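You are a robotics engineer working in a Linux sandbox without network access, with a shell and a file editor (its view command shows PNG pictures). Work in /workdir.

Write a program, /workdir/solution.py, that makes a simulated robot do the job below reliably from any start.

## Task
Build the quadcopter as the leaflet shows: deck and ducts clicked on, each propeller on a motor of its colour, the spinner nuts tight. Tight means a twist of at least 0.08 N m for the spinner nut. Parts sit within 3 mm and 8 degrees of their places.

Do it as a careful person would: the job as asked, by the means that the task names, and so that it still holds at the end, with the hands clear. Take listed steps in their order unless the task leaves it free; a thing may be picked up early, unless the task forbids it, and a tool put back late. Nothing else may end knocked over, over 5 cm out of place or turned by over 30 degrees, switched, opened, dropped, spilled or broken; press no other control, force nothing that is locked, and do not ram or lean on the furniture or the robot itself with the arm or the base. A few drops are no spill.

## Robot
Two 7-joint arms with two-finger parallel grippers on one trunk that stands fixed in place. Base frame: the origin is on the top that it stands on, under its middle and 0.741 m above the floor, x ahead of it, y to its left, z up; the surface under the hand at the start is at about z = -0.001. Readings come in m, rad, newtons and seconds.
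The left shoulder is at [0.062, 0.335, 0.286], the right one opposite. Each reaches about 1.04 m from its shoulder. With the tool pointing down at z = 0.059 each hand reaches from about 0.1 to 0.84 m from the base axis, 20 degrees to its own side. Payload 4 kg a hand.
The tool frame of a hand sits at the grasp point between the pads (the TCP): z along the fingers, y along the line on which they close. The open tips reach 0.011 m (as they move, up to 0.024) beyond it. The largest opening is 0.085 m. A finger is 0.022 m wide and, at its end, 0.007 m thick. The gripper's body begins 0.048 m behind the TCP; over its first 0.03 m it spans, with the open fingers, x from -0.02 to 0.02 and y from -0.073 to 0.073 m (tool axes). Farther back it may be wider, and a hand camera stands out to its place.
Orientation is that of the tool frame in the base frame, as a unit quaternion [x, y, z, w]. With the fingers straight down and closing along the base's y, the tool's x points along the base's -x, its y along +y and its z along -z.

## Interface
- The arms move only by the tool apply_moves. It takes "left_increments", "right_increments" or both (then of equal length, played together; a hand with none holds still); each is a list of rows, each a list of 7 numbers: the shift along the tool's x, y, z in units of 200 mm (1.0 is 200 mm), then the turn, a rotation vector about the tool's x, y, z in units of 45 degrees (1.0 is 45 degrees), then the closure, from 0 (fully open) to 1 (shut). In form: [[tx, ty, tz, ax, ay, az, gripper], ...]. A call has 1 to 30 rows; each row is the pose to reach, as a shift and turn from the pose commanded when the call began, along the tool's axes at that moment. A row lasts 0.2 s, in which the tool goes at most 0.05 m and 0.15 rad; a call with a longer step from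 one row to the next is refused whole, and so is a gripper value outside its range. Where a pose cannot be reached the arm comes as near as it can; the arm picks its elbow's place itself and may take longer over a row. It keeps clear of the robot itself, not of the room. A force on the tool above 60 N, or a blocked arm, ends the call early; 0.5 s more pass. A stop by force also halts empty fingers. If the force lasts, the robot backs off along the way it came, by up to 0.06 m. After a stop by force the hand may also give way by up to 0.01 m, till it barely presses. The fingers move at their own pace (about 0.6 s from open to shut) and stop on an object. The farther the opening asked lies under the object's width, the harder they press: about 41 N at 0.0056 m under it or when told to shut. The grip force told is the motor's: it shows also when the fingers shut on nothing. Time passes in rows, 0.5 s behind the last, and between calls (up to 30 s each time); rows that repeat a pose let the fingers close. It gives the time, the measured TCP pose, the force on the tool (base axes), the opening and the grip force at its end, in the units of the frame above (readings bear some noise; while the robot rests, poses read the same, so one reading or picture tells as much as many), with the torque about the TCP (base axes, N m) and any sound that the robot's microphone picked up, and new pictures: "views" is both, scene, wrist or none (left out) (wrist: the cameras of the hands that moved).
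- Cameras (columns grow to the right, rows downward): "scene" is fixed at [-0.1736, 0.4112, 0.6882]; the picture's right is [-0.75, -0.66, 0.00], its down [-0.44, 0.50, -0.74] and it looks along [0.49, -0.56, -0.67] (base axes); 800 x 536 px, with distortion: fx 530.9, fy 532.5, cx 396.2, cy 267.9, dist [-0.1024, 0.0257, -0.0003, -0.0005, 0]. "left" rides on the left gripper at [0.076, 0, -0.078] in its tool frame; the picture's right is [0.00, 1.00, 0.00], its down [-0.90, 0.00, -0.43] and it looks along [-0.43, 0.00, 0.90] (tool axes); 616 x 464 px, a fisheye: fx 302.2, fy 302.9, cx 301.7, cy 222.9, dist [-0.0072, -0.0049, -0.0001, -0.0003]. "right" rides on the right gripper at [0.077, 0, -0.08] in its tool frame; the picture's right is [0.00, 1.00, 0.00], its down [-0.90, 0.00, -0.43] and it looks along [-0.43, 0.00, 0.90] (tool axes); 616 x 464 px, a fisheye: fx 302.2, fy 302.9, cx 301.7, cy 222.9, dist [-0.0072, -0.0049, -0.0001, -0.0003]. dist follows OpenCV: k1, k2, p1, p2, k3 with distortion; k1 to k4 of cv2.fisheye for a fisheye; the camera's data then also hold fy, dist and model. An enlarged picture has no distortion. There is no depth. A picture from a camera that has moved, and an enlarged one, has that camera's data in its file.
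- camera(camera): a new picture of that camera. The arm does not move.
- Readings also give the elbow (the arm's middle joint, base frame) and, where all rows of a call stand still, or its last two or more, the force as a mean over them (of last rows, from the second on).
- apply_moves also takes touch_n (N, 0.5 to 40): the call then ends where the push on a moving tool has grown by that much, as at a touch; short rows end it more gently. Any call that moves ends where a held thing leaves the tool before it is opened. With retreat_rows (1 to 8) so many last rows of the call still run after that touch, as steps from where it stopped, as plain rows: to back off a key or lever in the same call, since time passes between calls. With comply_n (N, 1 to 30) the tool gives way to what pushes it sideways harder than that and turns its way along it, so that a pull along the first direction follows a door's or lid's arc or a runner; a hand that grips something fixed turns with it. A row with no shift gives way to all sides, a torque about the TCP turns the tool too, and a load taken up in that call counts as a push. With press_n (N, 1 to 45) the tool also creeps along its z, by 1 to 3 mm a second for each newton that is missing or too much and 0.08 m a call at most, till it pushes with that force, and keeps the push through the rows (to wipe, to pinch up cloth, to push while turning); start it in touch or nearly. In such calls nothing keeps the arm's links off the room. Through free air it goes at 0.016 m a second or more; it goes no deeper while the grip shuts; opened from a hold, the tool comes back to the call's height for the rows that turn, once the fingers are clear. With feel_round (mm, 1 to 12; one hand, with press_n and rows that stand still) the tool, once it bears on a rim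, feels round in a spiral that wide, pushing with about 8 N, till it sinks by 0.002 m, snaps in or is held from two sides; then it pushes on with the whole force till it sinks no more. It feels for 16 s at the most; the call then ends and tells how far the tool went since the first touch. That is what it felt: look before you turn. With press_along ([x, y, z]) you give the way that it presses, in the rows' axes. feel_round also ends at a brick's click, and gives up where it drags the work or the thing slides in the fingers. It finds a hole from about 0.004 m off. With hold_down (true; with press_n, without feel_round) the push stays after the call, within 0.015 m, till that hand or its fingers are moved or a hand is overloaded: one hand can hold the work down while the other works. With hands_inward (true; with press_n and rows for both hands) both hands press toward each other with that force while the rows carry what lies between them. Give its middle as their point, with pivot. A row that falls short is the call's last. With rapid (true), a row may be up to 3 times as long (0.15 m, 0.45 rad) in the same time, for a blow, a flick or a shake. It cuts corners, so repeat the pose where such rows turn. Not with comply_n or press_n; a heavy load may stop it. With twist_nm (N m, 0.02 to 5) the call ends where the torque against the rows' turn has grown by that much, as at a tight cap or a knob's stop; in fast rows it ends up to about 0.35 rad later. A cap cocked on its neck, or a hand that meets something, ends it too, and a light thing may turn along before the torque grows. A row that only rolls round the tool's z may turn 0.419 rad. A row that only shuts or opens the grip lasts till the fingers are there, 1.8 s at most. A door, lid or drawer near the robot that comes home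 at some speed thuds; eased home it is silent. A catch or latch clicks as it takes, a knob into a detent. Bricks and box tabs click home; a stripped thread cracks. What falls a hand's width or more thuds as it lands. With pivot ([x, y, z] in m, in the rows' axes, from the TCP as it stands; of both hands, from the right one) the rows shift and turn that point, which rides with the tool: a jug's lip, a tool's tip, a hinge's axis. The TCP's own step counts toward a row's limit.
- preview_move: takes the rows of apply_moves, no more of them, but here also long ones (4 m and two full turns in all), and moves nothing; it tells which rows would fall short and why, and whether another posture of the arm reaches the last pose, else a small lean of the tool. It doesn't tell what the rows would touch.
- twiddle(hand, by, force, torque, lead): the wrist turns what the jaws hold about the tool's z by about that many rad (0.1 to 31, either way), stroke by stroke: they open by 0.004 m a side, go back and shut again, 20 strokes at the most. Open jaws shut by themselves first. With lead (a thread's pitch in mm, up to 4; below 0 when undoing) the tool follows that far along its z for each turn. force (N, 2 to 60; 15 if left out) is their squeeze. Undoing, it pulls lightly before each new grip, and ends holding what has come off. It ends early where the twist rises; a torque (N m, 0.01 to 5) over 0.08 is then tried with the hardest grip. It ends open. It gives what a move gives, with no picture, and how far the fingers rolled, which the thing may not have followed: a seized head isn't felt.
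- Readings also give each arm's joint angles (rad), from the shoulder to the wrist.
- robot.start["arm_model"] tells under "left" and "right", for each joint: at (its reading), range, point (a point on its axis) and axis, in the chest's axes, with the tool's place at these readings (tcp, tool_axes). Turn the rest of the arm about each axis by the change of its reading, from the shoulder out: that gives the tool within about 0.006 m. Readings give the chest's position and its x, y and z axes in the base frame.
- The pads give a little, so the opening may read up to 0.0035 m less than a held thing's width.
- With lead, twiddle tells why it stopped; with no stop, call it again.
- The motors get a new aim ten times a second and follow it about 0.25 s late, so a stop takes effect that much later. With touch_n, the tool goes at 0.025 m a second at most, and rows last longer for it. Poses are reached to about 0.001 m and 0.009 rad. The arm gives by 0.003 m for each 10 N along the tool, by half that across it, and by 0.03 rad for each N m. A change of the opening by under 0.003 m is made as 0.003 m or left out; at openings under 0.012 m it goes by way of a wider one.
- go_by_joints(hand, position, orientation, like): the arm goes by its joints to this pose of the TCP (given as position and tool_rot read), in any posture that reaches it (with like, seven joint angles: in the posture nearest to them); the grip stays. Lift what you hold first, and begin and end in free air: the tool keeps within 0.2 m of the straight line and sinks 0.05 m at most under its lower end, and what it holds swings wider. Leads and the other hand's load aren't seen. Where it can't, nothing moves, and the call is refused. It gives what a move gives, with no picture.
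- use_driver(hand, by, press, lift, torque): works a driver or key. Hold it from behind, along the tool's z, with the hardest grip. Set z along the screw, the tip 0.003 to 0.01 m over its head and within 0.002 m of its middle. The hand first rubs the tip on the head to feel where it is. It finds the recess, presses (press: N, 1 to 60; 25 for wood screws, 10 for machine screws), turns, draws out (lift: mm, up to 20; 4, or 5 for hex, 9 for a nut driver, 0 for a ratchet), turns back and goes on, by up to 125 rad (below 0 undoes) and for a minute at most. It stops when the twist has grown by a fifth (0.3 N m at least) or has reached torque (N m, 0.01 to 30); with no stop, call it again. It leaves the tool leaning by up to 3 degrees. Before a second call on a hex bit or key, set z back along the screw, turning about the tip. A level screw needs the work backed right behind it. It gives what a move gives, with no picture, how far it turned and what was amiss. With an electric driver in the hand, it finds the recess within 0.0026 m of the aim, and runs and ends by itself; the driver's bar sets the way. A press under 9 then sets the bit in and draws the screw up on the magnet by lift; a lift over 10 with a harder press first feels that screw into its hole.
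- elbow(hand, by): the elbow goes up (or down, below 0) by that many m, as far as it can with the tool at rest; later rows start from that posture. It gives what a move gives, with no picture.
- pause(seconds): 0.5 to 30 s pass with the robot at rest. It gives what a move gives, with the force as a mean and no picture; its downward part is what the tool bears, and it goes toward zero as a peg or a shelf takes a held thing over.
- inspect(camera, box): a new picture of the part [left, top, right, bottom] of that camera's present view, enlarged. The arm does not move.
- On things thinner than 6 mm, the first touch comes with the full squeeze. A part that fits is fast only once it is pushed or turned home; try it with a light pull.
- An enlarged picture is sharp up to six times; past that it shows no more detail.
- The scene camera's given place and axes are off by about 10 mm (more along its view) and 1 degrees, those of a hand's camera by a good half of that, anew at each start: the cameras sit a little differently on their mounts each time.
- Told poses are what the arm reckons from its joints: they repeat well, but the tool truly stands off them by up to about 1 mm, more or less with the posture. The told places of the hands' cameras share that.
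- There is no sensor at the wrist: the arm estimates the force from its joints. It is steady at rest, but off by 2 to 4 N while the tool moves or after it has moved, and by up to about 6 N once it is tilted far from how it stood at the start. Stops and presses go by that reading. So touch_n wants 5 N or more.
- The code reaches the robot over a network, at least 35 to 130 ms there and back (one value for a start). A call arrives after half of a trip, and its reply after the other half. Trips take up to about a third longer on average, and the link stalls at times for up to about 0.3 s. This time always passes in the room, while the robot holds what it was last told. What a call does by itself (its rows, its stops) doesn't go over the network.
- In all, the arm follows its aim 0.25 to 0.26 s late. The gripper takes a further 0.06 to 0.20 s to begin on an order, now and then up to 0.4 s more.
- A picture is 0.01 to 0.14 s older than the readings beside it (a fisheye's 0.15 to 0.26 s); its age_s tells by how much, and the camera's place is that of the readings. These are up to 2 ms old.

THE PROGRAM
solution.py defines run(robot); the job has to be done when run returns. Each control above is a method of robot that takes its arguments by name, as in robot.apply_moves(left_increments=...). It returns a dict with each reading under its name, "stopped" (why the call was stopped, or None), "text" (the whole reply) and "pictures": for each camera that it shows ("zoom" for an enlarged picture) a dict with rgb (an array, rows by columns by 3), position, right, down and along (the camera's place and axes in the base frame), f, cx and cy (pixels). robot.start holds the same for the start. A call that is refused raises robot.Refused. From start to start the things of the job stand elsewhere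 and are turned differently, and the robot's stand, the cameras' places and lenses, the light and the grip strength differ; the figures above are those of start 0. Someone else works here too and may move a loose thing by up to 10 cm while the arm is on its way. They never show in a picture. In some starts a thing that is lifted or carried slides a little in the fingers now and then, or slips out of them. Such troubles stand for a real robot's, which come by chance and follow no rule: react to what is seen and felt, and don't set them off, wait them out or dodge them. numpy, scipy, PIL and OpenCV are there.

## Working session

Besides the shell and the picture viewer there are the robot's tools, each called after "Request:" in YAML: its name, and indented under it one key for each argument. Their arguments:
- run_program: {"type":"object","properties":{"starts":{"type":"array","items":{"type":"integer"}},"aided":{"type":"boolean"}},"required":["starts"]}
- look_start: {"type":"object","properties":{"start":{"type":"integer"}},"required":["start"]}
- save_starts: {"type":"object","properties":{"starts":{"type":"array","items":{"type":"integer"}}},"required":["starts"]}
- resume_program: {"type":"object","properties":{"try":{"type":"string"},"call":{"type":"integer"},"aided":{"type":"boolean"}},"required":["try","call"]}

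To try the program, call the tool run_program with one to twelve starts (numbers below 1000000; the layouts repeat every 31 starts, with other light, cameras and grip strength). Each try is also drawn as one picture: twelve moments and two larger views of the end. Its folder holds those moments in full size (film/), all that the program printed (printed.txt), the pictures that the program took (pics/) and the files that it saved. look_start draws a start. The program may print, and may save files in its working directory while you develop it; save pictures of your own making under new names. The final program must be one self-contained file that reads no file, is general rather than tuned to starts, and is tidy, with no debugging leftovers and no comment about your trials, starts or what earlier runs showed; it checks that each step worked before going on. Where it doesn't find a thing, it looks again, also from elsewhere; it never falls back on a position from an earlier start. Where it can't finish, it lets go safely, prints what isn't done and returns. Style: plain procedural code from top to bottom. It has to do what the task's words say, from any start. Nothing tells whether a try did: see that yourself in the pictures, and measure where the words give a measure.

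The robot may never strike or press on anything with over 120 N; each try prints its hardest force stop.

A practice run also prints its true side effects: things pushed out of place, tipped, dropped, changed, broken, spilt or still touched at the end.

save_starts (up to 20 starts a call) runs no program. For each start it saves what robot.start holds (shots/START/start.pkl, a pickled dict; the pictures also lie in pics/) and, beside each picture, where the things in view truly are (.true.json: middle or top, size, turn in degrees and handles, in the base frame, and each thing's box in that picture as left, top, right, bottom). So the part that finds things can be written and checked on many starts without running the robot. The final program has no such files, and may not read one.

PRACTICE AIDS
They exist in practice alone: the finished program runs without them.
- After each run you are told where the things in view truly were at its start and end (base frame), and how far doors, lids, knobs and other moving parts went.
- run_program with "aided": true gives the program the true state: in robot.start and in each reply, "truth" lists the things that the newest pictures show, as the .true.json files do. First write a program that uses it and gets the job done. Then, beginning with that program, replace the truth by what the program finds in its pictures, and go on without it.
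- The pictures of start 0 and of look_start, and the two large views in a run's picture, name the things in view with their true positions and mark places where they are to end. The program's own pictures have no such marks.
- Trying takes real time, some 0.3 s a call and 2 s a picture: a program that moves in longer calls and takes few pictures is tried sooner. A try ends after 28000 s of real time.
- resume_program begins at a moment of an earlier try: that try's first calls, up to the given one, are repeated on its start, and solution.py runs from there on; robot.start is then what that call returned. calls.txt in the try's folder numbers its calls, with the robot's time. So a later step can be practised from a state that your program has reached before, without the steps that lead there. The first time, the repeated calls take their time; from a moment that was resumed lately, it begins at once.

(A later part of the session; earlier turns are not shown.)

```bash
cd /workdir && cat src/e_arms.py
```

```text
# ---------------------------------------------------------------- what is known of the robot and the room

OVERHEAD = 76
LEAFLET = 240
SLIDE = 42
CELL = 4.0
CELLS = np.moveaxis(np.mgrid[-360:960:CELL, -1040:720:CELL, 0:1], 0, 3)[:, :, 0]
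world = {}


def note(reply):
    """Keeps the readings of a reply."""
    world["readings"].update({key: value for key, value in reply.items() if key != "pictures"})
    heard = [line for line in reply["text"].splitlines() if line.startswith("heard")]
    world["snapped"] |= any("snap" in line or "click" in line for line in heard)
    return reply


def reading(hand, name):
    return np.array(world["readings"][f"{hand}_{name}"], float)


def tool_pose(hand):
    return shift(*1000 * reading(hand, "position")) @ turn(Rotation.from_quat(reading(hand, "tool_rot")).as_rotvec())


def opening_of(hand):
    return 1000 * float(reading(hand, "opening"))


def joints_of(hand):
    return reading(hand, "joint angles")


def other_hand(hand):
    return "left" if hand == "right" else "right"


def told_pose(picture):
    axes = Rotation.from_matrix(np.array([picture["right"], picture["down"], picture["along"]]).T)
    return shift(*1000 * np.array(picture["position"])) @ turn(axes.as_rotvec())


def set_up(robot):
    world.clear()
    world.update(robot=robot, readings={}, arms={}, views=[], fixtures=[], room=None, taken=[], falls=[], slot=None, leeway=False,
                 table=0.0, snapped=False, foreign=np.False_, dice=np.random.default_rng(0))
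    world["things"] = [{"kind": name, "pose": None, "state": "lost", "faint": False, "snapped": False, "failures": [], "moves": 0, "rolls": 0}
                       for name, facts in KINDS.items() for _ in range(facts["count"])]
    note(robot.start)
    chest = shift(*1000 * np.array(robot.start["chest position"]))
    chest[:3, :3] = np.array(robot.start["chest axes"]).T
    for hand in HANDS:
        told, picture = robot.start["arm_model"][hand], robot.start["pictures"][hand]
        world["arms"][hand] = {
            "at": np.array(told["at"]), "range": np.array(told["range"]), "tool": tool_pose(hand), "aim": tool_pose(hand), "samples": 1,
            "points": apply(chest, 1000 * np.array(told["point"])), "axes": unit(np.array(told["axis"]) @ chest[:3, :3].T),
            "lens": picture, "mount": inverse(tool_pose(hand)) @ told_pose(picture), "error": np.eye(4),
            "cast": np.zeros(2), "wood": 0, "table": 0.0, "closure": 0.0, "load": None, "width": 0.0,
            "parked": False, "calibrated": False, "met": []}
        home = shift(290, 70, 340) @ pointing(0.3) if hand == "left" else shift(340, 80, 580) @ pointing(0.25, 0.35)
        world["arms"][hand]["home"] = posture(hand, shift(*shoulder_of(hand)[:2]) @ home)
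    world["fixtures"].append((stand_model(), HERE))


# ---------------------------------------------------------------- reach

def forward(hand, joints):
    """For rows of joint angles: the tool's poses, and a point on each joint's axis with that axis."""
    arm = world["arms"][hand]
    change = np.atleast_2d(joints) - arm["at"]
    steps = np.tile(np.eye(4), (len(change), 7, 1, 1))
    steps[..., :3, :3] = Rotation.from_rotvec((change[..., None] * arm["axes"]).reshape(-1, 3)).as_matrix().reshape(-1, 7, 3, 3)
    steps[..., :3, 3] = arm["points"] - np.einsum("nkij,kj->nki", steps[..., :3, :3], arm["points"])
    for k in range(1, 7):
        steps[:, k] = steps[:, k - 1] @ steps[:, k]
    points = np.einsum("nkij,kj->nki", steps[..., :3, :3], arm["points"]) + steps[..., :3, 3]
    return steps[:, 6] @ arm["tool"], points, np.einsum("nkij,kj->nki", steps[..., :3, :3], arm["axes"])


def shoulder_of(hand):
    points = world["arms"][hand]["points"]
    return np.r_[points[0, :2], points[1, 2]]


def in_reach(hand, pose):
    wrist = apply(pose, -309.5 * Z) - shoulder_of(hand)
    return 262 < np.linalg.norm(wrist) < 722 and np.hypot(*wrist[:2]) > 150


def rough_postures(hand, pose):
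    """The two postures with the elbow up that bring the tool near a pose, the one with the easier wrist first."""
    wrist = apply(pose, -309.5 * Z) - shoulder_of(hand)
    span, sense = np.linalg.norm(wrist), np.sign(world["arms"][hand]["axes"][0, 2])
    lean = np.arccos(wrist[2] / span) - np.arccos((421 ** 2 + span ** 2 - 314 ** 2) / (2 * 421 * span))
    arm = [sense * np.arctan2(wrist[1], wrist[0]), lean, 0, np.arccos((span ** 2 - 421 ** 2 - 314 ** 2) / (2 * 421 * 314))]
    rest = inverse(forward(hand, arm + [0, 0, 0])[0][0]) @ pose
    rolls, pitch = -sense * np.arctan2([rest[1, 2], rest[2, 1]], [rest[0, 2], -rest[2, 0]]), np.arccos(np.clip(rest[2, 2], -1, 1))
    both = np.r_[arm, rolls[0], -pitch, rolls[1]], np.r_[arm, wrap(rolls[0] + PI), pitch, wrap(rolls[1] + PI)]
    return sorted(both, key=lambda joints: abs(joints[4]) - 0.5 * np.sign(joints[5]))


def limits_of(hand):
    return world["arms"][hand]["range"].T + np.outer([1, -1], [0.95, 0.05, 1.5, 0.04, 0.4, 0.06, 0.15])


def posture(hand, pose, like=None, swivel=0.0):
    """Joint angles that put the tool at the pose, or None: like some given ones, or else with the elbow up and swivelled."""
    if not in_reach(hand, pose):
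        return None
    limits, firmness = limits_of(hand), np.array([0, 0, 1, 0, 0.08, 0, 0])
    for joints in rough_postures(hand, pose) if like is None else [like]:
        if (np.abs(np.clip(joints, *limits) - joints) > 0.3 + abs(swivel)).any():
            continue
        wish = swivel * np.eye(7)[2] if like is None else like
        for _ in range(20):
            tool, points, axes = (value[0] for value in forward(hand, joints))
            error = np.r_[(pose[:3, 3] - tool[:3, 3]) / 300, rotvec_of(pose @ inverse(tool))]
            jacobian = np.hstack([np.cross(axes, tool[:3, 3] - points) / 300, axes]).T
            step = np.linalg.solve(jacobian.T @ jacobian + 2e-4 * np.diag(firmness + 0.1),
                                   jacobian.T @ error + 2e-4 * firmness * (wish - joints))
            joints = joints + step * min(1, 0.5 / (np.abs(step).max() + 1e-9))
            if np.abs(step).max() < 0.004:
                break
        joints = wrap(joints) if like is None else joints
        if np.abs(np.clip(joints, *limits) - joints).max() <= (0 if like is None else 0.025) and np.linalg.norm(error) < 0.01:
            return joints
    return None


def pointing(yaw, tilt=0.0):
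    """The tool pointing down with its camera toward yaw; a tilt above zero brings the camera on top."""
    return turn(Z * yaw) @ turn(X * PI) @ turn(Y * tilt)


# ---------------------------------------------------------------- keeping clear

def tip_reach(opening):
    """How far the finger tips stand beyond the TCP."""
    return np.sqrt(57.15 ** 2 - (opening / 2 - 5.4) ** 2) - 32.4


def hand_balls(opening):
    """Balls (x, y, z, radius) that fill the gripper in the tool's axes."""
    half, tip, balls = opening / 2, tip_reach(opening), []
    for side in (-1, 1):
        balls += [(x, side * (half + y), tip - 1, 1) for x in (-10, -5, 0, 5, 10) for y in (1, 6)]
        balls += [(x, side * (half + 3.5), tip - z, 3.5) for x in (-7.5, 7.5) for z in (5, 11, 18, 26, 34)]
        balls += [(0, side * (half + 7.5), tip - z, 6) for z in (10, 20, 30)]
        balls += [(x, side * (half + 9), tip - 45, 8.5) for x in (-9, 9)]
        for x, y, z in np.linspace((7, half + 25, tip - 51), (10, min(56 + half / 4, 64), -62 - 0.54 * half), 5):
            balls += [(x, side * y, z, 8.5), (-x, side * y, z, 8.5)]
        balls += [(0, side * 45, -77, 15), (0, side * (half / 2 + 10), -58, 20), (0, side * 23, -85, 22), (57, side * 30, -155, 22)]
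    balls += [(-41, 0, -93, 20), (-41, 0, -112, 20), (81, 0, -98, 22), (55, 0, -114, 12), (57, 0, -155, 22)]
    return np.array(balls + [(0, 0, -z, 41) for z in (125, 160, 200, 240, 275)], float)


def balls_on_tool(tools, opening, load=None):
    """For rows of tool poses: the centres of the balls that fill the gripper and outline its load, and their radii.

    The load is a thing and its pose in the tool's axes.
    """
    balls, tools = hand_balls(opening), np.asarray(tools)
    if load:
        rim = apply(load[1], model_of(load[0]["kind"])["edges"][::5, :3])
        balls = np.vstack([balls, np.c_[rim, np.zeros(len(rim))]])
    return np.einsum("nij,kj->nki", tools[:, :3, :3], balls[:, :3]) + tools[:, None, :3, 3], balls[:, 3]


def balls_on_links(hand, joints):
    """For rows of joint angles: the centres of the balls that fill the arm, and their radii; the last twelve are its base."""
    _, points, axes = forward(hand, joints)
    centres, radii = [], []
    for joint, radius in ((5, 42), (3, 50), (1, 50)):
        centres += [points[:, [joint]] + side * 22 * axes[:, [joint]] for side in (-1, 1)]
        radii += [radius] * 2
        if joint > 1:
            centres += [points[:, [joint]] * (1 - t) + points[:, [joint - 2]] * t for t in np.arange(1, 7) / 7]
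            radii += [radius] * 6
    centres += [np.tile([*shoulder_of(hand)[:2], z], (len(points), 1, 1)) for z in range(240, 0, -30)]
    return np.concatenate(centres, 1), np.array(radii + [49] * 8)


def arm_balls(hand, joints, opening):
    """The balls of the gripper and the arm together."""
    parts = balls_on_tool(forward(hand, joints)[0], opening), balls_on_links(hand, joints)
    return tuple(np.hstack(values) for values in zip(*parts))


def distance_to(model, pose, points):
    local = apply(inverse(pose), points)
    nearest = np.full(len(points), 1e4)
    for at, hx, hy, corner, z0, z1, wall in model["solids"]:
        x, y, z = apply(at, local).T
        dx, dy, dz = np.abs(x) - hx, np.abs(y) - hy, np.maximum(z0 - z, z - z1)
        side = np.hypot(np.maximum(dx, 0), np.maximum(dy, 0)) + np.minimum(np.maximum(dx, dy), 0) - corner
        side = np.maximum(side, -side - wall)
        nearest = np.minimum(nearest, np.hypot(np.maximum(side, 0), np.maximum(dz, 0)) + np.minimum(np.maximum(side, dz), 0))
    return nearest


def stand_model():
    """The camera mast between the arms and the plates under them."""
    model = new_model()
    add_solid(model, HERE, 124, 124, 62, -20, 106)
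    add_solid(model, shift(-30), 202, 76, 16, 54, 141)
    add_solid(model, shift(0, 0, 80) @ turn(-Y * 15 * DEG), 72, 72, 36, 0, 700)
    add_solid(model, shift(-130), 200, 200, 30, 700, 950)
    for hand in HANDS:
        add_solid(model, shift(*shoulder_of(hand)[:2]), 92, 92, 0, -20, -4)
    return finished(model)


def middle_of(thing, pose=None):
    return apply(thing["pose"] if pose is None else pose, KINDS[thing["kind"]]["height"] / 2 * Z)


def on_map(values, points):
    return ndimage.map_coordinates(values, ((points - CELLS[0, 0])[:, :2] / CELL).T, order=1, mode="nearest")


def walls(height=0.0):
    """For the right wall and the back one: the way into the room, and the level along it up to which a hand may go."""
    room, doubt = world["room"], 7 * (height < 200) * (not world["leeway"]) - 2
    return (room["axes"][:, 1], room["right"] + doubt), (-room["axes"][:, 0], doubt - room["back"])


def room_distance(points):
    """The distance to the walls, to the leaflets that lean back from the bare top, and to whatever else stands on it."""
    room, height = world["room"], points[:, 2] - world["table"]
    if room is None:
        return height - 280
    ahead = 10 - 15 * world["leeway"] * (height < 35) - 0.57 * np.clip(height, 0, 270)
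    leaning = on_map(room["leaflets"], points + ahead[:, None] * room["axes"][:, 0]) * (1.25 if world["leeway"] else 1) - 1
    return np.min([np.maximum(leaning, height - 275), np.maximum(on_map(room["clutter"], points), height - 135)]
                  + [points @ way - level for way, level in walls(height)], axis=0)


def room_round(hand, points, sizes, ignore, berth, rival_joints, floor):
    """The room (mm) that balls of a hand or its arm have beyond the berth. Below zero is too near.

    The other arm counts as parked unless its joint angles are given. Floor is a least height over the table.
    """
    room = np.minimum(points[:, 2] - world["arms"][hand]["table"] - floor + 2, room_distance(points)) - berth
    for model, pose in world["fixtures"]:
        room = np.minimum(room, distance_to(model, pose, points) - min(berth, 8))
    for thing in things_of(None, "loose") + things_of(None, "seated") * all(skipped["kind"] != "frame" for skipped in ignore):
        if not any(thing is skipped for skipped in ignore):
            near = np.linalg.norm(points - middle_of(thing), axis=1) < KINDS[thing["kind"]]["radius"] + sizes + berth + 30
            if near.any():
                room[near] = np.minimum(room[near], distance_to(KINDS[thing["kind"]]["model"], thing["pose"], points[near]) - berth)
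    rival = other_hand(hand)
    theirs, radii = arm_balls(rival, world["arms"][rival]["home"] if rival_joints is None else rival_joints, opening_of(rival))
    apart = cdist(points, theirs[0, radii > 8]) - radii[radii > 8]
    return np.minimum(room, apart.min(1) - 30) - sizes


def hand_room(hand, tools, opening, load=None, ignore=(), berth=1.0, rival_joints=None, floor=0.0):
    """For rows of tool poses: the room that the gripper and its load have."""
    centres, radii = balls_on_tool(tools, opening, load)
    points, sizes = centres.reshape(-1, 3), np.tile(radii + 1.5 * (radii > 8), len(centres))
    offsets = points - shoulder_of(hand)
    base = np.minimum(np.hypot(np.hypot(*offsets.T[:2]), np.maximum(offsets[:, 2], 0)) - 49, np.linalg.norm(offsets, axis=1) - 80)
    room = room_round(hand, points, sizes, [*ignore, *(load or ())[:1]], berth, rival_joints, floor)
    return np.minimum(room, base - sizes - berth).reshape(len(centres), -1).min(1)


def arm_room(hand, joints, berth=1.0, rival_joints=None):
    """For rows of joint angles: the room that the arm's links have; postures in which it has met something are barred."""
    centres, radii = balls_on_links(hand, joints)
    sizes = np.tile(radii[:-12] + 20, len(centres))
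    room = room_round(hand, centres[:, :-12].reshape(-1, 3), sizes, (), berth, rival_joints, 0).reshape(len(centres), -1)
    barred = [np.linalg.norm(centres - met, axis=2).max(1) - 50 for met in world["arms"][hand]["met"]]
    return np.min([room.min(1), *barred], axis=0)


def free_posture(hand, poses, berth=1.0):
    """Joint angles for the first of some nearby poses, from which the arm's links stay clear in all of them; or None."""
    for swivel in (0, 0.4, -0.4, 0.8, -0.8, 1.2, -1.2) if all(in_reach(hand, pose) for pose in poses) else ():
        first = posture(hand, poses[0], swivel=swivel)
        if first is not None and arm_room(hand, first, berth)[0] >= 0:
            others = [posture(hand, pose, first) for pose in poses[1:]]
            if all(joints is not None and arm_room(hand, joints, berth)[0] >= 0 for joints in others):
                return first
    return None


def clear_posture(hand, poses, opening, load=None, ignore=(), berth=1.0):
    """Like free_posture, but the hand has to be clear too."""
    if all(in_reach(hand, pose) for pose in poses) and hand_room(hand, poses, opening, load, ignore, berth).min() >= 0:
        return free_posture(hand, poses, berth)
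    return None


def can_glide(hand, pose, ignore=()):
    """Whether hand and arm stay clear if they go on from where they are to a nearby pose."""
    joints = posture(hand, pose, joints_of(hand))
    return (joints is not None and arm_room(hand, joints)[0] > -10
            and hand_room(hand, [pose], opening_of(hand), ignore=ignore)[0] > -2)


def between(a, b):
    return np.linspace(a, b, int(np.abs((b - a) * [1, 1, 0.6, 1, 0.6, 0.6, 0.25]).max() / 0.03) + 3)


def detours(hand, ends):
    """Postures to head for from either end of a way, by turns: first above and behind the ends, then ever farther off."""
    tools, dice = forward(hand, ends)[0], world["dice"]
    for (up, back), k in itertools.product(((60, 0), (160, 0), (30, 60), (60, 150)), range(2)):
        yield posture(hand, shift(0, 0, up) @ tools[k] @ shift(0, 0, -back), ends[k])
    for spread in np.linspace(0.3, 1.2, 70):
        for k in range(2):
            aside = spread * np.r_[dice.normal(0, 100, 2), dice.uniform(20, 300), dice.normal(0, 0.4, 3)]
            yield posture(hand, nudged(tools[k], aside), ends[k])
        for k in range(2):
            yield ends[k] + spread * dice.normal(0, 0.6, 7)
        for k in range(2):
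            mixture = np.clip(dice.uniform(-0.5, 1.3, 7), 0, 1)
            yield ends[k] + mixture * ((ends[1 - k] if dice.uniform() < 0.5 else world["arms"][hand]["home"]) - ends[k])


def find_route(hand, goal):
    """Postures from the present one to the goal with a free straight way from each to the next, or None.

    The way stays high and gives everything a wide berth, except near an end that is itself low or tight.
    """
    ends, rival, opening, load = [joints_of(hand), goal], joints_of(other_hand(hand)), opening_of(hand), world["arms"][hand]["load"]

    def room(path):
        tools = forward(hand, path)[0]
        centres, radii = balls_on_tool(tools, opening, load)
        height = (centres[..., 2] - radii).min(1) - world["table"] - OVERHEAD
        return np.c_[hand_room(hand, tools, opening, load, (), 10, rival), arm_room(hand, path, 10, rival), height], tools[:, :3, 3]

    def farthest(a, b):
        path = between(a, b)
        spare, places = room(path)
        least = tight - [1.5, 3, 10] + np.maximum(cdist(places, end_places)[..., None] - [150, 150, 0], 0) * [0.06, 0.06, 0.7]
        blocked = np.flatnonzero((spare < np.minimum(least.min(1), 0)).any(1))
        return b if not len(blocked) else path[blocked[0] - 2] if blocked[0] > 2 else None

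    def grow(tree, toward):
        way = min(tree, key=lambda way: np.linalg.norm((way[-1] - toward) * [1, 1.5, 0.6, 1, 0.6, 0.6, 0.25]))
        reached = farthest(way[-1], toward)
        if reached is not None:
            tree.append([*way, reached])
        return reached

    tight, end_places = room(ends)
    if farthest(*ends) is goal:
        return ends
    trees = [[[end]] for end in ends]
    for k, joints in enumerate(detours(hand, ends)):
        node = None if joints is None else grow(trees[k % 2], np.clip(joints, *limits_of(hand)))
        if node is not None and grow(trees[1 - k % 2], node) is node:
            ahead, route = trees[0][-1][1:] + trees[1][-1][-2::-1], ends[:1]
            while ahead:
                skip = next((n for n in range(len(ahead) - 1, 0, -1) if farthest(route[-1], ahead[n]) is ahead[n]), 0)
                route, ahead = [*route, ahead[skip]], ahead[skip + 1:]
            return route
    return None


# ---------------------------------------------------------------- moving

def track_aim(hand, aim=None):
    """Keeps up with the commanded pose, from which rows count; aim is where the last call should have left it.

    The joints move in steps, so the readings scatter round that pose and are averaged.
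    """
    arm, told = world["arms"][hand], tool_pose(hand)
    if aim is None or gap(aim, told)[0] > 1.6 or gap(aim, told)[1] > 0.012:
        arm.update(aim=told, samples=0)
    else:
        arm["samples"] = min(arm["samples"] + 1, 3 if gap(aim, arm["aim"])[0] > 100 else 6)
        arm["aim"] = nudged(aim, np.r_[told[:3, 3] - aim[:3, 3], rotvec_of(told @ inverse(aim))] / arm["samples"])


def rows_for(hand, poses):
    arm = world["arms"][hand]
    steps = [inverse(arm["aim"]) @ pose for pose in poses]
    return {f"{hand}_increments": [np.r_[step[:3, 3] / 200, rotvec_of(step) / (PI / 4), arm["closure"]].tolist() for step in steps]}


def meets_body(hand, pose):
    """Whether the robot would hold the hand back from a pose, as too near to its own body."""
    return "robot's body" in world["robot"].preview_move(**rows_for(hand, [pose]))["text"]


def send(hand, poses, **options):
    """Takes the tool through the poses; the reply tells if it was stopped."""
    for first in range(0, len(poses), 30):
        part = poses[first:first + 30]
        reply = note(world["robot"].apply_moves(**rows_for(hand, part), **options))
        track_aim(hand, None if reply["stopped"] or "press_n" in options else part[-1])
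        if reply["stopped"] or gap(tool_pose(hand), part[-1])[0] > 8 or gap(tool_pose(hand), part[-1])[1] > 0.03:
            break
    return reply


def glide(hand, pose, step=15.0, **options):
    """Goes to the pose in a straight line, by so many mm a row."""
    start = world["arms"][hand]["aim"]
    distance, angle = gap(start, pose)
    count = int(max(distance / step, angle / 0.1)) + 1
    motion = np.r_[pose[:3, 3] - start[:3, 3], rotvec_of(pose @ inverse(start))]
    return send(hand, [nudged(start, motion * (k + 1) / count) for k in range(count)] + [pose], **options)


def arrive(hand, pose, step=8.0):
    return not glide(hand, pose, step)["stopped"] and gap(tool_pose(hand), pose)[0] < 2


def set_opening(hand, opening):
    arm = world["arms"][hand]
    arm["closure"] = float(np.clip(1 - opening / 85.5, 0, 1))
    return send(hand, [arm["aim"]])


def swing(hand, joints, pose=None):
    """Goes to a posture by the joints, in stages so short that the tool stays near a straight line."""
    start = joints_of(hand)
    tools = forward(hand, np.linspace(start, joints, 9))[0]
    places, pose = tools[:, :3, 3], tools[-1] if pose is None else pose
    if np.linalg.norm(places - np.linspace(places[0], places[-1], 9), axis=1).max() > 140 or places[:, 2].min() < places[::8, 2].min() - 30:
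        return swing(hand, (start + joints) / 2) and swing(hand, joints, pose)
    try:
        reply = note(world["robot"].go_by_joints(hand=hand, position=(pose[:3, 3] / 1000).tolist(), like=joints.tolist(),
                                                 orientation=Rotation.from_matrix(pose[:3, :3]).as_quat().tolist()))
    except world["robot"].Refused:
        if np.abs(joints - start).max() > 0.6:
            return swing(hand, (start + joints) / 2) and swing(hand, joints, pose)
        return not send(hand, [*forward(hand, between(start, joints))[0], pose])["stopped"] and gap(tool_pose(hand), pose)[0] < 2
    track_aim(hand, None if reply["stopped"] else pose)
    if reply["stopped"] and "left the tool" not in reply["stopped"]:
        world["arms"][hand]["met"].append(balls_on_links(hand, joints_of(hand) + 0.1 * unit(joints - start))[0])
    return not reply["stopped"]


def travel(hand, pose, *onward):
    """Takes the tool to a pose in free air, ready to glide onward, along a way that keeps clear of everything known."""
    world["arms"][hand]["parked"] = False
    ready = free_posture(hand, [*onward, pose])
    ready = free_posture(hand, [*onward, pose], -8) if ready is None else ready
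    goal = None if ready is None else posture(hand, pose, ready)
    route = None if goal is None else find_route(hand, goal)
    return route is not None and all(swing(hand, joints) for joints in route[1:-1]) and swing(hand, goal, pose)


def park(hand):
    """Puts an arm where it is out of the other one's way."""
    arm = world["arms"][hand]
    if not arm["parked"]:
        arm["parked"] = travel(hand, forward(hand, arm["home"])[0][0])
    return arm["parked"]
```

```bash
cd /workdir && cat src/g_survey.py
```

```text
# ---------------------------------------------------------------- mapping the table

def grown(mask, margin):
    """A mask of the map widened by so many mm, or narrowed if they are below zero."""
    if margin < 0:
        return ~grown(~mask, -margin)
    return cv2.distanceTransform((~mask).astype(np.uint8), cv2.DIST_L2, 5) <= margin / CELL + 0.01


def without_specks(mask, least):
    _, labels, stats, _ = cv2.connectedComponentsWithStats(mask.astype(np.uint8))
    return mask & (stats[labels, cv2.CC_STAT_AREA] >= least)


def unhidden(hand, camera, points, joints):
    """Which points a hand's camera sees past its fingers, the mast and the arms, whose postures are given."""
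    eye, pixels = camera["pose"][:3, 3], project(camera, points)
    seen = in_picture(camera, pixels, 3) & (np.linalg.norm(pixels - [camera["cx"], camera["cy"]], axis=1) < camera["f"])
    seen[seen] = ~hidden(points[seen], eye, [*camera["bodies"], world["fixtures"][0]])
    for arm in HANDS:
        centres, radii = arm_balls(arm, joints[arm], 85)
        large = radii > (40 if arm == hand else 8)
        offsets = centres[0, large] - eye
        along = unit(points[seen] - eye) @ offsets.T
        seen[seen] = ~((along > 0) & ((offsets ** 2).sum(1) - along ** 2 < (radii[large] + 3) ** 2)).any(1)
    return seen


def chart(view):
    """Lays a wide picture out on the map: which cells it shows, and which of them are bare wood."""
    arm = world["arms"][view["hand"]]
    view.update(pose=view["told"] @ arm["error"], table=arm["table"], doubt=0 if arm["calibrated"] else 12)
    cells, eye = CELLS + arm["table"] * Z, view["pose"][:3, 3]
    distance = np.linalg.norm(cells - eye, axis=2)
    seen = distance < min(1.6 * eye[2], 570)
    seen[seen] = unhidden(view["hand"], view, cells[seen], view["joints"])
    light = view["rgb"].max(2)
    even = np.abs(np.log((light + 12.0) / (cv2.medianBlur(light, 11) + 12.0))) < 0.3
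    strange = without_specks(~((colour_mask(view, "wood") > 0) & even), 16)
    view.update(pixels=project(view, cells).astype(np.float32), seen=seen, explained=view.get("explained", False) & seen,
                weight=(grown(seen, -12 - view["doubt"]) * (400 / distance) ** 6).astype(np.float32))
    view["bare"] = seen & (sample(cv2.blur(strange.astype(np.float32), (3, 3)), view["pixels"]) < 0.2)


def shadow_of(view, model, pose):
    """The cells that a body covers in a wide picture."""
    eye, mask = view["pose"][:3, 3], np.zeros(CELLS.shape[:2], np.uint8)
    ring = np.array([(np.cos(a), np.sin(a), 0) for a in (np.arange(16) + 0.5) * PI / 8])
    for at, hx, hy, corner, z0, z1, _ in model["solids"]:
        rim = np.sign(ring) * [hx, hy, 0] + corner * ring
        rays = apply(pose @ inverse(at), np.vstack([rim + z0 * Z, rim + z1 * Z])) - eye
        if rays[:, 2].max() < -20:
            cells = (eye + rays * (view["table"] - eye[2]) / rays[:, 2:] - CELLS[0, 0]) / CELL
            cv2.fillConvexPoly(mask, cv2.convexHull(np.round(cells[:, 1::-1]).astype(np.int32)), 1)
    return mask > 0


def covered_cells(view):
    """The cells that the known parts cover in a wide picture."""
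    mask = np.zeros_like(view["seen"])
    for thing in things_of(None, "loose", "seated"):
        mask |= shadow_of(view, KINDS[thing["kind"]]["model"], thing["pose"])
    return mask


def room_axes(rim):
    """The directions of the walls, from the cells where the bare top ends."""
    def sharpness(yaw):
        counts = [np.histogram(values, 800, (-1200, 1200))[0] for values in (rim @ turn(Z * yaw)[:3, :2]).T]
        return (ndimage.gaussian_filter1d(np.array(counts, float), 1.5) ** 2).sum()

    return turn(Z * max(np.arange(-25, 25, 0.25) * DEG, key=sharpness))[:3, :3]


def extremes(pick, lanes, values, mask, default):
    """For each lane of the map, the least or greatest value among its cells in the mask."""
    result = np.full(lanes.max() + 1, float(default))
    pick.at(result, lanes[mask], values[mask])
    return result


def draw_map():
    """Works out the walls, the leaflets and the clutter from all wide pictures; what was not seen counts as taken."""
    views, footprints = world["views"], np.zeros(CELLS.shape[:2], bool)
    doubt = max(view["doubt"] for view in views)
    for view in views:
        known = [covered_cells(view)] + [shadow_of(view, model, pose) for model, pose in world["fixtures"][1:]]
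        view["explained"] |= grown(np.any(known, axis=0), 12 + view["doubt"]) & view["seen"]
    for thing in things_of(None, "loose", "seated"):
        footprints |= shadow_of({"pose": shift(0, 0, 1e5), "table": 0}, KINDS[thing["kind"]]["model"], thing["pose"])
    seen, bare = (np.any([view[key] for view in views], axis=0) for key in ("seen", "bare"))
    safe = sum(view["weight"] * (grown(view["bare"] | view["explained"], -6 - view["doubt"]) - 0.5) for view in views) > 0
    top = ndimage.binary_fill_holes(without_specks(grown(grown(bare | footprints, -8), 8), 1200))
    axes = room_axes(CELLS[top & grown(seen & ~top, CELL)])
    depth, side = np.moveaxis(CELLS @ axes[:, :2], 2, 0)
    rows, columns = (np.round((values - values.min()) / CELL).astype(int) for values in (depth, side))
    front, back = np.sort(depth[top])[[25, -25]]
    right = np.percentile(extremes(np.minimum, rows, side, top, 1e4)[np.unique(rows[top])], 25)
    right = min(right, shoulder_of("right") @ axes[:, 1] - 100)
    farthest = ndimage.grey_closing(extremes(np.maximum, columns, depth, top, front), 31)
    first_gap = extremes(np.minimum, columns, depth, ~top & (depth > back - LEAFLET), 1e4)
    open_top = depth < ndimage.grey_closing(np.minimum(first_gap, back), 15)[columns]
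    safe |= (depth > back - LEAFLET) & grown(bare | np.any([view["explained"] for view in views], axis=0), -6)
    stand = distance_to(*world["fixtures"][0], CELLS.reshape(-1, 3) - 10 * Z).reshape(seen.shape) < 2
    clutter = grown(open_top & (depth > front) & (side > right), -20 - doubt) & ~safe & ~grown(stand, 20)
    clutter &= grown(seen, -32) | (CELLS[..., 0] > 150)
    clutter &= grown(without_specks(clutter, 70), 80)
    leaflets = ~open_top & (side > right + 70) & (depth < back - 45)
    if world["slot"] is not None:
        leaflets = (leaflets | ndimage.shift(leaflets, SLIDE / CELL * axes[:2, 1], order=0)) & (side > world["slot"])
    world["room"] = {"axes": axes, "front": front, "right": right, "back": back,
                     "inside": (depth > front) & (depth < farthest[columns]) & (side > right) & seen & ~stand,
                     "leaflets": ndimage.distance_transform_edt(~leaflets, (0.87 * CELL, CELL)),
                     "clutter": CELL * ndimage.distance_transform_edt(~clutter)}


# ---------------------------------------------------------------- finding the parts

def candidates(view, name):
    """The places where a wide picture shows something of such a part's size and colour, the nearest first.

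    An upright nut mirrors the wood and shows only as a speck, which counts where it has wood all round.
    """
    facts, eye, known = KINDS[name], view["pose"][:3, 3], grown(covered_cells(view), 4)
    unknown = grown(view["seen"], -8) & world["room"]["inside"] & ~known & ~world["foreign"]
    coloured, wood = (np.any([sample(colour_mask(view, colour), view["pixels"]) > 127 for colour in colours], axis=0)
                      for colours in (facts["colours"], ["wood"]))
    level, spots = apply(facts["rests"][0], facts["height"] / 2 * Z)[2], []
    for mask, smoothing in ((~view["bare"], CELL), (coloured, 0 if facts["model"]["mirror"] else CELL)):
        solid = grown(grown(ndimage.binary_fill_holes(mask & unknown), -smoothing), smoothing)
        count, labels, stats, centres = cv2.connectedComponentsWithStats(solid.astype(np.uint8))
        for k in range(1, count):
            spot, area = CELLS[0, 0] + np.r_[CELL * centres[k, ::-1], view["table"]], stats[k, cv2.CC_STAT_AREA] * CELL ** 2
            spot += (eye - spot) * level / (eye - spot)[2]
            if facts["area"][0] < area < facts["area"][1] and all(np.linalg.norm(spot - other) > 12 for other in spots):
                patch = labels == k
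                ring = grown(patch, 14) & ~grown(patch, 4)
                apart = view["bare"][ring].mean() > 0.4 and area > 150 or (wood | known)[ring].mean() > 0.9
                if apart and coloured[patch].mean() > 0.1:
                    spots.append(spot)
    return sorted(spots, key=lambda spot: np.linalg.norm(spot - eye))


def askew_rests(facts):
    """The ways in which a part may lie against or on top of others."""
    ways = [turn(Z * yaw)[:3, 0] for yaw in np.arange(0, 2 * PI / facts["symmetry"], PI / 4)]
    level = [(HERE, z) for z in (0, 10, 20, 32)]
    tilted = [(turn(way * tilt * DEG), z) for way in ways for tilt, z in ((18, 0), (18, 14), (18, 30), (36, 0), (36, 16), (54, 3))]
    return [shift(0, 0, z) @ lying(facts, rest @ tilt) for rest in facts["rests"] if rest[2, 3] != PEG
            for tilt, z in level + (tilted if abs(rest[2, 2]) > 0.9 else [])]


def is_taken(name, place):
    return any(np.linalg.norm(middle_of(twin) - place) < 12 for twin in things_of(name, "loose", "seated"))


def recognise(view, thing, spot, reach=8, askew=False):
    """Tells from an enlarged picture whether the part lies at a spot, and if so notes its pose."""
    name, arm = thing["kind"], world["arms"][view["hand"]]
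    facts, model, eye = KINDS[name], model_of(name), view["pose"][:3, 3]
    step, starts, others = np.clip(facts["radius"] / 16, 1.2, 4), [], neighbours(thing, spot)
    tumbled = arm["calibrated"] and (name == "nut" or has_fallen(name, spot))
    rests = askew_rests(facts) if askew else facts["rests"] if tumbled else facts["rests"][:1]
    for group in np.array_split(rests, min(len(rests), 8)):
        guesses = []
        for rest in group:
            middle = apply(rest, facts["height"] / 2 * Z)
            centre = spot + (eye - spot) * (arm["table"] + middle[2] - spot[2]) / (eye - spot)[2]
            period = 2 * PI / (facts["symmetry"] if abs(rest[2, 2]) > 0.99 else 1)
            guesses += [shift(*centre) @ turn(Z * yaw) @ shift(*-middle) @ rest for yaw in np.arange(0, period, 1.8 * step / facts["radius"])]
        starts += search(model, guesses, view, 0.2 * facts["radius"] + reach, step, others=() if askew else others,
                         taken=[twin["pose"][:3, 3] for twin in things_of(name, "loose", "seated")])
    spread = (8, 8, 8, 12, 12, 8) if askew else (4, 4, 0.2, 0.1, 0.1, 8) if arm["calibrated"] else (8, 8, 6, 0.7, 0.7, 8)
    found = best_fit(model, starts, view, spread, others=others, reaches=(step + 1,) * (1 + 2 * askew) + (1.5, 0.9, 0.55, 0.35))
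    if has_fallen(name, spot):
        found = loosened(name, found, view, others)
    expected = any(twin["pose"] is not None and np.linalg.norm(middle_of(twin) - spot) < 10 for twin in things_of(name, "lost"))
    if not agrees(found, 0.55 + 0.1 * askew + (0.5 if expected else 1.2) / facts["radius"]) or found["colours"] < 0.35 + 0.2 * askew:
        return False
    if is_taken(name, middle_of(thing, found["pose"])):
        return False
    faint = found["edges"] < 0.62 + 2.8 / facts["radius"] + 0.1 * (found["colours"] < 0.7)
    thing.update(state="loose", view=view, faint=faint and np.linalg.norm(eye - spot) > 280)
    move_thing(thing, found["pose"])
    return True


def still_there(hand, thing, reach):
    """Measures a loose part. If it is not as it was noted, looks whether it has rolled or tipped over close by."""
    if sight(hand, thing, reach):
        return True
    thing["state"] = "lost"
    recognise(close_up(hand, middle_of(thing), 1.2 * KINDS[thing["kind"]]["radius"] + 30), thing, middle_of(thing), 25)
    return False


def envelope(name):
    model, size = new_model(), KINDS[name]["radius"] + 3
    add_solid(model, HERE, 2 * size, 2 * size, size, -3, KINDS[name]["height"] + 3)
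    return finished(model)


def wide_view(hand):
    view = new_view(hand)
    balance(hand, view)
    view.update(cast=world["arms"][hand]["cast"], joints={arm: joints_of(arm) for arm in HANDS})
    view["bodies"] += [(envelope(thing["kind"]), thing["pose"]) for thing in things_of(None, "held")]
    chart(view)
    world["views"].append(view)
    del world["views"][20:-16]
    return view


def take_stock(hand):
    """Takes a wide picture, adds it to the map and looks in it for the parts that are missing."""
    view = wide_view(hand)
    draw_map()
    for name in KINDS:
        for spot in candidates(view, name)[:8] if things_of(name, "lost") else ():
            known = on_map(covered_cells(view).astype(float), spot[None])[0] > 0.5
            if things_of(name, "lost") and not known:
                recognise(close_up(hand, spot, 1.2 * KINDS[name]["radius"] + 8), things_of(name, "lost")[0], spot)
    draw_map()


def look_at(spot, distance, twist=0.0):
    """Points a hand's camera at a spot on the table and takes stock from there; twist varies the side it looks from.

    Returns the hand that looked, if any.
    """
    loaded = [hand for hand in HANDS if world["arms"][hand]["load"]]
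    around = spot + np.array([(x, y, 0) for x in (-70, 0, 70) for y in (-70, 0, 70)])
    stands = []
    for hand, yaw, tilt in itertools.product(loaded or HANDS, range(-135, 136, 45), (0, 15, -15, 30, -30, 42, -42)):
        bearing = np.arctan2(*(spot - shoulder_of(hand))[1::-1])
        cost = abs(tilt) / 15 + abs(yaw * DEG - twist) / 2 + 1.5 * world["arms"][hand]["parked"]
        cost -= 3 * world["arms"][hand]["calibrated"]
        stands.append((cost, hand, shift(*spot) @ pointing(bearing + yaw * DEG, tilt * DEG) @ shift(0, 0, -distance)))
    tries = 0
    for _, hand, stand in sorted(stands, key=lambda entry: entry[0]):
        joints = {hand: clear_posture(hand, [stand], 85, world["arms"][hand]["load"], berth=20 if world["arms"][hand]["calibrated"] else 35),
                  other_hand(hand): world["arms"][other_hand(hand)]["home"]}
        if joints[hand] is None or unhidden(hand, {**camera_at(hand, stand), "bodies": []}, around, joints).mean() < 0.5:
            continue
        if park(other_hand(hand)) and travel(hand, stand):
            if not loaded:
                set_opening(hand, 85.5)
            take_stock(hand)
            return hand
        tries += 1
        if tries == 3:
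            break
    return None


def place_of(thing):
    return np.r_[middle_of(thing)[:2], world["table"]]


def confirm():
    """Takes a closer look at the parts that were recognised only faintly, from afar."""
    for thing in things_of(None) * 3 if any(arm["calibrated"] for arm in world["arms"].values()) else ():
        if thing["faint"] and thing["state"] == "loose":
            place, thing["state"] = place_of(thing), "lost"
            if not (look_at(place, 130) or look_at(place, 220)):
                thing["state"] = "loose"
            for twin in things_of(thing["kind"], "loose"):
                twin["faint"] &= np.linalg.norm(place_of(twin) - place) > 10


def sweep(twist, whole):
    """Looks over the table from the wall on the right leftward: all of it, or only till nothing is missing."""
    visited = []
    confirm()
    while whole or things_of(None, "lost"):
        room = world["room"]
        depths = room["front"] + 150, max(room["back"] - LEAFLET, room["front"] + 480)
        spots = [room["axes"] @ [depth, room["right"] + 110 + 220 * k, world["table"]] for k in range(4) for depth in depths[::(-1) ** k]]
        spots = [spot for spot in spots if all(np.linalg.norm(spot - before) > 110 for before in visited)]
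        if not spots:
            break
        visited.append(spots[0])
        look_at(spots[0], 310, twist)
        confirm()


def look_for(thing, place, distance):
    """Takes one look for a part round a place; one that has fallen may lie askew, on or against others."""
    name, hand = thing["kind"], look_at(place, distance, world["dice"].uniform(-2.3, 2.3))
    if hand is None or thing["state"] != "lost":
        return
    if name == "frame":
        recognise(close_up(hand, middle_of(thing), 210), thing, middle_of(thing), 95)
    elif not is_taken(name, middle_of(thing)) and thing["pose"][2, 3] > world["table"] + 9 and sight(hand, thing, 3):
        thing["state"] = "loose"
    elif has_fallen(name, place) and distance < 300:
        recognise(close_up(hand, place + 20 * Z, KINDS[name]["radius"] + 70), thing, place + 20 * Z, 55, askew=True)
        thing["faint"] = False
    draw_map()


def look_round(thing):
    """Looks for a part round the place where it was, from several sides."""
    for distance in (230, 310, 150):
        if thing["state"] == "lost" and thing["pose"] is not None:
            look_for(thing, place_of(thing), distance)


def find_lost():
    """Looks for the parts that are not where they were: round there, all over the table, and then on the frame."""
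    frame, strayed = things_of("frame")[0], [thing for thing in things_of(None, "lost") if thing["pose"] is not None]
    for thing in strayed:
        look_round(thing)
    sweep(world["dice"].uniform(-2.3, 2.3), False)
    if any(thing["state"] == "lost" and not has_fallen(thing["kind"], place_of(thing)) for thing in strayed):
        world["foreign"] = np.False_
    for thing, (x, y, _) in itertools.product(strayed, MOTORS):
        if thing["state"] == "lost" and frame["state"] != "lost" and has_fallen(thing["kind"], place_of(frame)):
            look_for(thing, apply(frame["pose"], [0.7 * x, 0.7 * y, 0]), 200)


def reconsider(hand):
    """Reads a camera's earlier pictures again, once its mount is known."""
    for thing in things_of(None, "loose"):
        view = thing["view"]
        if view["hand"] == hand:
            middle = apply(inverse(view["pose"]), middle_of(thing))
            view["pose"], thing["state"] = view["told"] @ world["arms"][hand]["error"], "lost"
            recognise(view, thing, apply(view["pose"], middle))
    for view in world["views"]:
        chart(view)
    draw_map()


def add_holder():
    """Notes the wooden board with pegs that the propellers come on."""
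    pegs = np.array([thing["pose"][:3, 3] for name in ("orange", "green") for thing in things_of(name, "loose")
                     if thing["pose"][2, 3] > world["table"] + 8])
    if len(pegs) > 1:
        along = np.linalg.svd(pegs - pegs.mean(0))[2][0]
        pose = shift(*pegs.mean(0)[:2], world["table"]) @ turn(Z * np.arctan2(along[1], along[0]))
        model = new_model()
        add_solid(model, HERE, 2 * np.abs(apply(inverse(pose), pegs)[:, 0]).max() + 42, 88, 0, 0, 8)
        for x, y, _ in apply(inverse(pose), pegs):
            add_solid(model, shift(x, y), 6, 6, 3, 8, 28)
        world["fixtures"].append((finished(model), pose))


def survey():
    """Maps the table, beginning high over its middle, finds the parts and calibrates the cameras on one of them."""
    for hand in HANDS:
        balance(hand, world["robot"].start["pictures"][hand])
        glide(hand, shift(0, 0, max(0, 320 - tool_pose(hand)[2, 3])) @ tool_pose(hand))
    park("left")
    for yaw in (60, 0, -70):
        if travel("right", shift(*shoulder_of("right")[:2]) @ shift(260, 270, 610) @ pointing(yaw * DEG, 22 * DEG) @ shift(0, 0, 310)):
            wide_view("right")
    if not world["views"]:
        return
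    draw_map()
    sweep(0.0, True)
    for hand in ("right", "left") * 2:
        for name in ("duct", "frame", "deck"):
            parts = things_of(name, "loose")
            places = np.array([middle_of(thing) for thing in parts]).reshape(-1, 3)
            reach = np.linalg.norm((places - shoulder_of(hand))[:, :2], axis=1)
            for k in np.argsort(0.3 * np.abs(reach - 430) - np.minimum(room_distance(places), 220)):
                if not world["arms"][hand]["calibrated"] and calibrate(hand, parts[k]):
                    reconsider(hand)
        sweep(1.2, False)
    add_holder()
    draw_map()
    if not things_of(None, "lost"):
        leftmost = max(middle_of(thing)[1] for thing in things_of(None))
        world["foreign"] = grown(world["room"]["clutter"] == 0, 8) | (CELLS[..., 1] > max(leftmost, 200) + 250)
```

```bash
cd /workdir && ls runs/042_start77 | grep -v "^f[0-9]" | head -30; ls runs/042_start77/pics | head -60; cat dev/dbg.py | head -150
```

```text
calls.txt
film
film.png
log.txt
map.png
map_end.png
pics
printed.txt
solution.py
world.pkl
000_left.json
000_left.png
000_right.json
000_right.png
000_scene.json
000_scene.png
007_right.json
007_right.png
009_right.json
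009_right.png
012_right.json
012_right.png
016_right.json
016_right.png
017_zoom.json
017_zoom.png
018_zoom.json
018_zoom.png
019_zoom.json
019_zoom.png
020_zoom.json
020_zoom.png
021_zoom.json
021_zoom.png
022_zoom.json
022_zoom.png
023_zoom.json
023_zoom.png
024_zoom.json
024_zoom.png
028_right.json
028_right.png
029_zoom.json
029_zoom.png
030_zoom.json
030_zoom.png
031_zoom.json
031_zoom.png
033_zoom.json
033_zoom.png
034_zoom.json
034_zoom.png
035_zoom.json
035_zoom.png
036_zoom.json
036_zoom.png
037_zoom.json
037_zoom.png
038_zoom.json
038_zoom.png
042_right.json
042_right.png
043_zoom.json
043_zoom.png
044_zoom.json
044_zoom.png
048_right.json
048_right.png
053_right.json
053_right.png
import time as _time, pickle as _pickle, traceback as _tb
np.set_printoptions(suppress=True, precision=2, linewidth=170)
_D = dict(n=0, depth=0, calls=0, truth=[], t0=_time.time(), last=None)
_NAMES = {'orange propeller': 'orange', 'small camera': 'camera', 'quadcopter frame': 'frame', 'spinner nut': 'nut', 'flight battery': 'battery',
          'flight board': 'board', 'propeller duct': 'duct', 'battery deck': 'deck', 'green propeller': 'green'}
def _p(*a):
    with open('log.txt', 'a') as f: f.write('  ' * _D['depth'] + ' '.join(str(x) for x in a) + '\n')
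def _ps(p): return f"{p[:3,3]} yaw {(yaw_of(p) if abs(p[2,0])<0.8 else np.arctan2(p[1,2],p[0,2]))/DEG:.1f} tilt {np.degrees(np.arccos(np.clip(p[2,2],-1,1))):.1f}"
def _fmt(a):
    if isinstance(a, np.ndarray): return _ps(a) if a.shape == (4, 4) else str(a)[:80]
    if isinstance(a, dict):
        if 'kind' in a and 'pose' in a: return f"<{a['kind']} {a.get('state')} {_fmt(a['pose'])}>"
        if 'hand' in a and 'cost' in a: return f"<plan {a['hand']} w{a['width']} o{a.get('opening')} cost {a['cost']:.2f} hold {_ps(a['tool'])} target {_ps(a['target']) if 'target' in a else ''}>"
        return '{..}'
    if callable(a): return 'fn'
    return str(a)[:80]
def _overlay(v, items, text=''):
    im = (255 * (v['rgb'][:, :, ::-1] / 255.) ** 0.7).astype(np.uint8).copy()
    for m, p, o in items:
        P, N = contours(m, p, v, o)
        for u in project(v, P): cv2.circle(im, (int(u[0] * 8), int(u[1] * 8)), 9, (255, 0, 255), -1, cv2.LINE_AA, 3)
    cv2.putText(im, text, (5, 20), 0, 0.6, (0, 0, 0), 3); cv2.putText(im, text, (5, 20), 0, 0.6, (255, 255, 255), 1)
    return im
_fit = fit
def fit(model, pose, views, spread, axes=HERE, others=(), **k):
    r = _fit(model, pose, views, spread, axes, others, **k); r['_dbg'] = (model, views, others, pose); return r
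_agrees = agrees
def agrees(found, *a, **k):
    ok = _agrees(found, *a, **k)
    if '_dbg' in found and found is not _D['last']:
        _D['last'] = found; _D['n'] += 1
        model, views, others, first = found['_dbg']
        name = next((n for n in KINDS if KINDS[n]['model'] is model), 'frame+')
        text = f"{_D['n']} {name} e{found['edges']:.2f} c{found['colours']:.2f} {'ok' if ok else 'NO'}"
        _p('fit', text, _ps(found['pose']), 'moved', found['pose'][:3, 3] - first[:3, 3])
        cv2.imwrite(f"f{_D['n']:03d}.jpg", _overlay(views, [(model, found['pose'], others)], text), [1, 85])
    return ok
def _wrap(name):
    f = globals()[name]
    def g(*a, **k):
        t = _time.time()
        _p(f"> {name}", *[_fmt(x) for x in a], *[f"{n}={_fmt(x)}" for n, x in k.items()], f"[call {_D['calls']} t {world['readings'].get('time_s')}]")
        _D['depth'] += 1
        try: r = f(*a, **k)
        finally: _D['depth'] -= 1
        extra = ''
        if name == 'sight_load' and r: extra = 'held ' + _ps(world['arms'][a[0]]['load'][1])
        _p(f"< {name}", _fmt(r), extra, f"({_time.time()-t:.1f}s)")
        return r
    globals()[name] = g
for _n in 'calibrate take_hold lift set_down insert plan_seating plan_shift sight_load let_go travel adopt press_home tighten check_seat survey find look_round fit_part clear_away steady_frame'.split():
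    if _n in globals(): _wrap(_n)
class _Robot:
    def __init__(s, r): s.r = r; s.start = r.start; s.Refused = r.Refused
    def __getattr__(s, n):
        def g(**k):
            try: r = getattr(s.r, n)(**k)
            except s.Refused as e: _p('REFUSED', n, e, *([joints_of(k['hand']), np.array(k['like']), 1000 * np.array(k['position'])] if 'like' in k else [])); raise
            _D['calls'] += 1
            if r.get('truth'): _D['truth'] = r['truth']
            extra = [l for l in r['text'].split('\n') if l and not l.startswith(('time_s', 'left_', 'right_', 'chest', 'truth', 'left joints', 'right joints', 'stops so far', 'hardest press', 'head pan'))]
            opts = {a: b for a, b in k.items() if 'increments' not in a}
            if n not in ('inspect', 'camera') and (extra or r['stopped'] or (opts and n != 'go_by_joints')):
                h = k.get('hand') or ('left' if 'left_increments' in k else 'right')
                _p(f"#{_D['calls']} {n} {opts if n!='go_by_joints' else ''} pos", 1000 * np.array(r.get(h + '_position', [0])), 'F', r.get(h + '_wrist_force'), 'M', r.get(h + '_moment'), 'open', r.get(h + '_opening'), r.get(h + '_grasp_force'), 'STOP' if r['stopped'] else '', extra)
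            return r
        return g
def _save_world(name):
    for t in world['things']: t.pop('view', None)
    _pickle.dump({k: v for k, v in world.items() if k not in ('robot', 'views')}, open(name, 'wb'))
def _snap(hand, name, centre=None, radius=110):
    v = close_up(hand, middle_of(things_of('frame')[0]) if centre is None else centre, radius)
    cv2.imwrite(name + '.jpg', _overlay(v, [], name), [1, 88])
def _truth_pose(t, table=None):
    k = _NAMES[t['name']]; c = 1000 * np.array(t['centre']); foot = 1000 * t['foot_top_z'][0]
    p = shift(c[0], c[1], foot) @ turn(Z * t['yaw'] * DEG)
    if k == 'nut' and t['tilt'] > 45: p = p @ KINDS['nut']['rests'][0]
    if k == 'camera': p = p @ shift(0, 5.5, 0)
    return k, p
def _load_world(robot, path):
    world.clear(); world.update(_pickle.load(open(path, 'rb'))); world['robot'] = robot; world['views'] = []
    note(robot.start)
_D['zooms'] = []
_recognise = recognise
def recognise(view, thing, spot, *a, **k):
    t = _time.time(); r = _recognise(view, thing, spot, *a, **k); _p('recognise', view['hand'], thing['kind'], spot, k or '', r, f'{_time.time()-t:.1f}s')
    return r
for _n in 'look_at reconsider sweep mount relocate put_away find_lost building_sites'.split(): _wrap(_n)
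def _report():
    _p('TIME', world['readings'].get('time_s'), 'calls', _D['calls'], 'real', round(_time.time() - _D['t0']))
    for t in world['things']: _p('THING', t['kind'], t['state'], _ps(t['pose']) if t['pose'] is not None else '')
    for h, a in world['arms'].items(): _p('ARM', h, a['calibrated'], a['error'][:3, 3], 1000 * rotvec_of(a['error']), round(a['table'], 2))
    if world['room']: _p('ROOM', {k: round(float(v)) for k, v in world['room'].items() if np.ndim(v) == 0}, yaw_of(world['room']['axes']) / DEG)
def _map(name):
    R = world['room']; im = np.zeros((*CELLS.shape[:2], 3), np.uint8); best = np.full(CELLS.shape[:2], 1e9)
    for v in world['views']:
        d = np.where(v['seen'], np.linalg.norm((CELLS - v['pose'][:3, 3])[..., :2], axis=2), 1e9); m = d < best; best[m] = d[m]
        im[m] = sample(v['rgb'], v['pixels'])[m][:, ::-1]
    im = cv2.resize(im, None, fx=2, fy=2)
    def line(mask, col):
        cv2.drawContours(im, cv2.findContours(cv2.resize(mask.astype(np.uint8), None, fx=2, fy=2, interpolation=0), cv2.RETR_LIST, 1)[0], -1, col, 1)
    line(R['inside'], (255, 255, 0)); line(R['clutter'] == 0, (0, 0, 255))
    P = lambda p: tuple(int(x) for x in (2 * (p - CELLS[0, 0]) / CELL)[1::-1])
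    for t in things_of(None, 'loose', 'seated'): cv2.circle(im, P(middle_of(t)), int(KINDS[t['kind']]['radius'] / 2) + 2, (0, 255, 0), 1)
    for v in world['views']: cv2.drawMarker(im, P(v['pose'][:3, 3]), (255, 255, 255) if v['hand'] == 'right' else (255, 0, 255), 0, 8)
    im = im[::-1, ::-1][10:660, 20:].copy(); cv2.putText(im, name + ' ' + ' '.join(t['kind'] for t in things_of(None, 'lost')), (5, 20), 0, 0.6, (255, 255, 255), 1)
    cv2.imwrite(name + '.png', im); return im
_run = run
def run(robot):
    try: _run(_Robot(robot))
    except Exception: _p(_tb.format_exc()); raise
    finally:
        _report(); _map('map_end')
_survey = survey
def survey():
    _survey(); _report(); _map('map'); _save_world('world.pkl')
_advance = advance
def advance(jobs):
    _p('==== ADVANCE', [j[0] for j in jobs], 'call', _D['calls'])
    if world['falls']: _pickle.dump(dict(things=[{k: v for k, v in t.items() if k != 'view'} for t in world['things']], jobs=jobs, **{k: world.get(k) for k in 'readings falls taken site slot'.split()}), open(f"state{_D['calls']}.pkl", 'wb'))
    _advance(jobs)
_check_seat = check_seat
def check_seat(hand, thing, seat):
    r = _check_seat(hand, thing, seat)
    if _D['last']: _p('SEAT', thing['kind'], r, _ps(inverse(things_of('frame')[0]['pose'] @ seat) @ _D['last']['pose']))
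    return r
_swing = swing
def swing(hand, joints, pose=None):
    j, t, c = joints_of(hand), world['readings']['time_s'], _D['calls']
    t0 = world['robot'].r.pause(seconds=0.5)['time_s'] if _D.get('timing') else t
    r = _swing(hand, joints, pose)
    if _D['calls'] == c + 1 and (_D.get('timing') or np.abs(joints_of(hand) - joints).max() > 0.1):
        _p('SWING', hand, 'delta', joints - j, 'max %.2f' % np.abs(joints - j).max(), 'time %.1f' % (world['readings']['time_s'] - t0), 'joint err %.3f' % np.abs(joints_of(hand) - joints).max(), 'pose err', '' if pose is None else np.round(gap(pose, tool_pose(hand)), 3))
    return r

_tighten = tighten
def tighten(hand):
    j = joints_of(hand); r = _tighten(hand); _p('TWIDDLE joints', j, '->', joints_of(hand)); return r
for _n in 'slide_leaflet make_room make_fast keep_to_frame'.split(): _wrap(_n)
```

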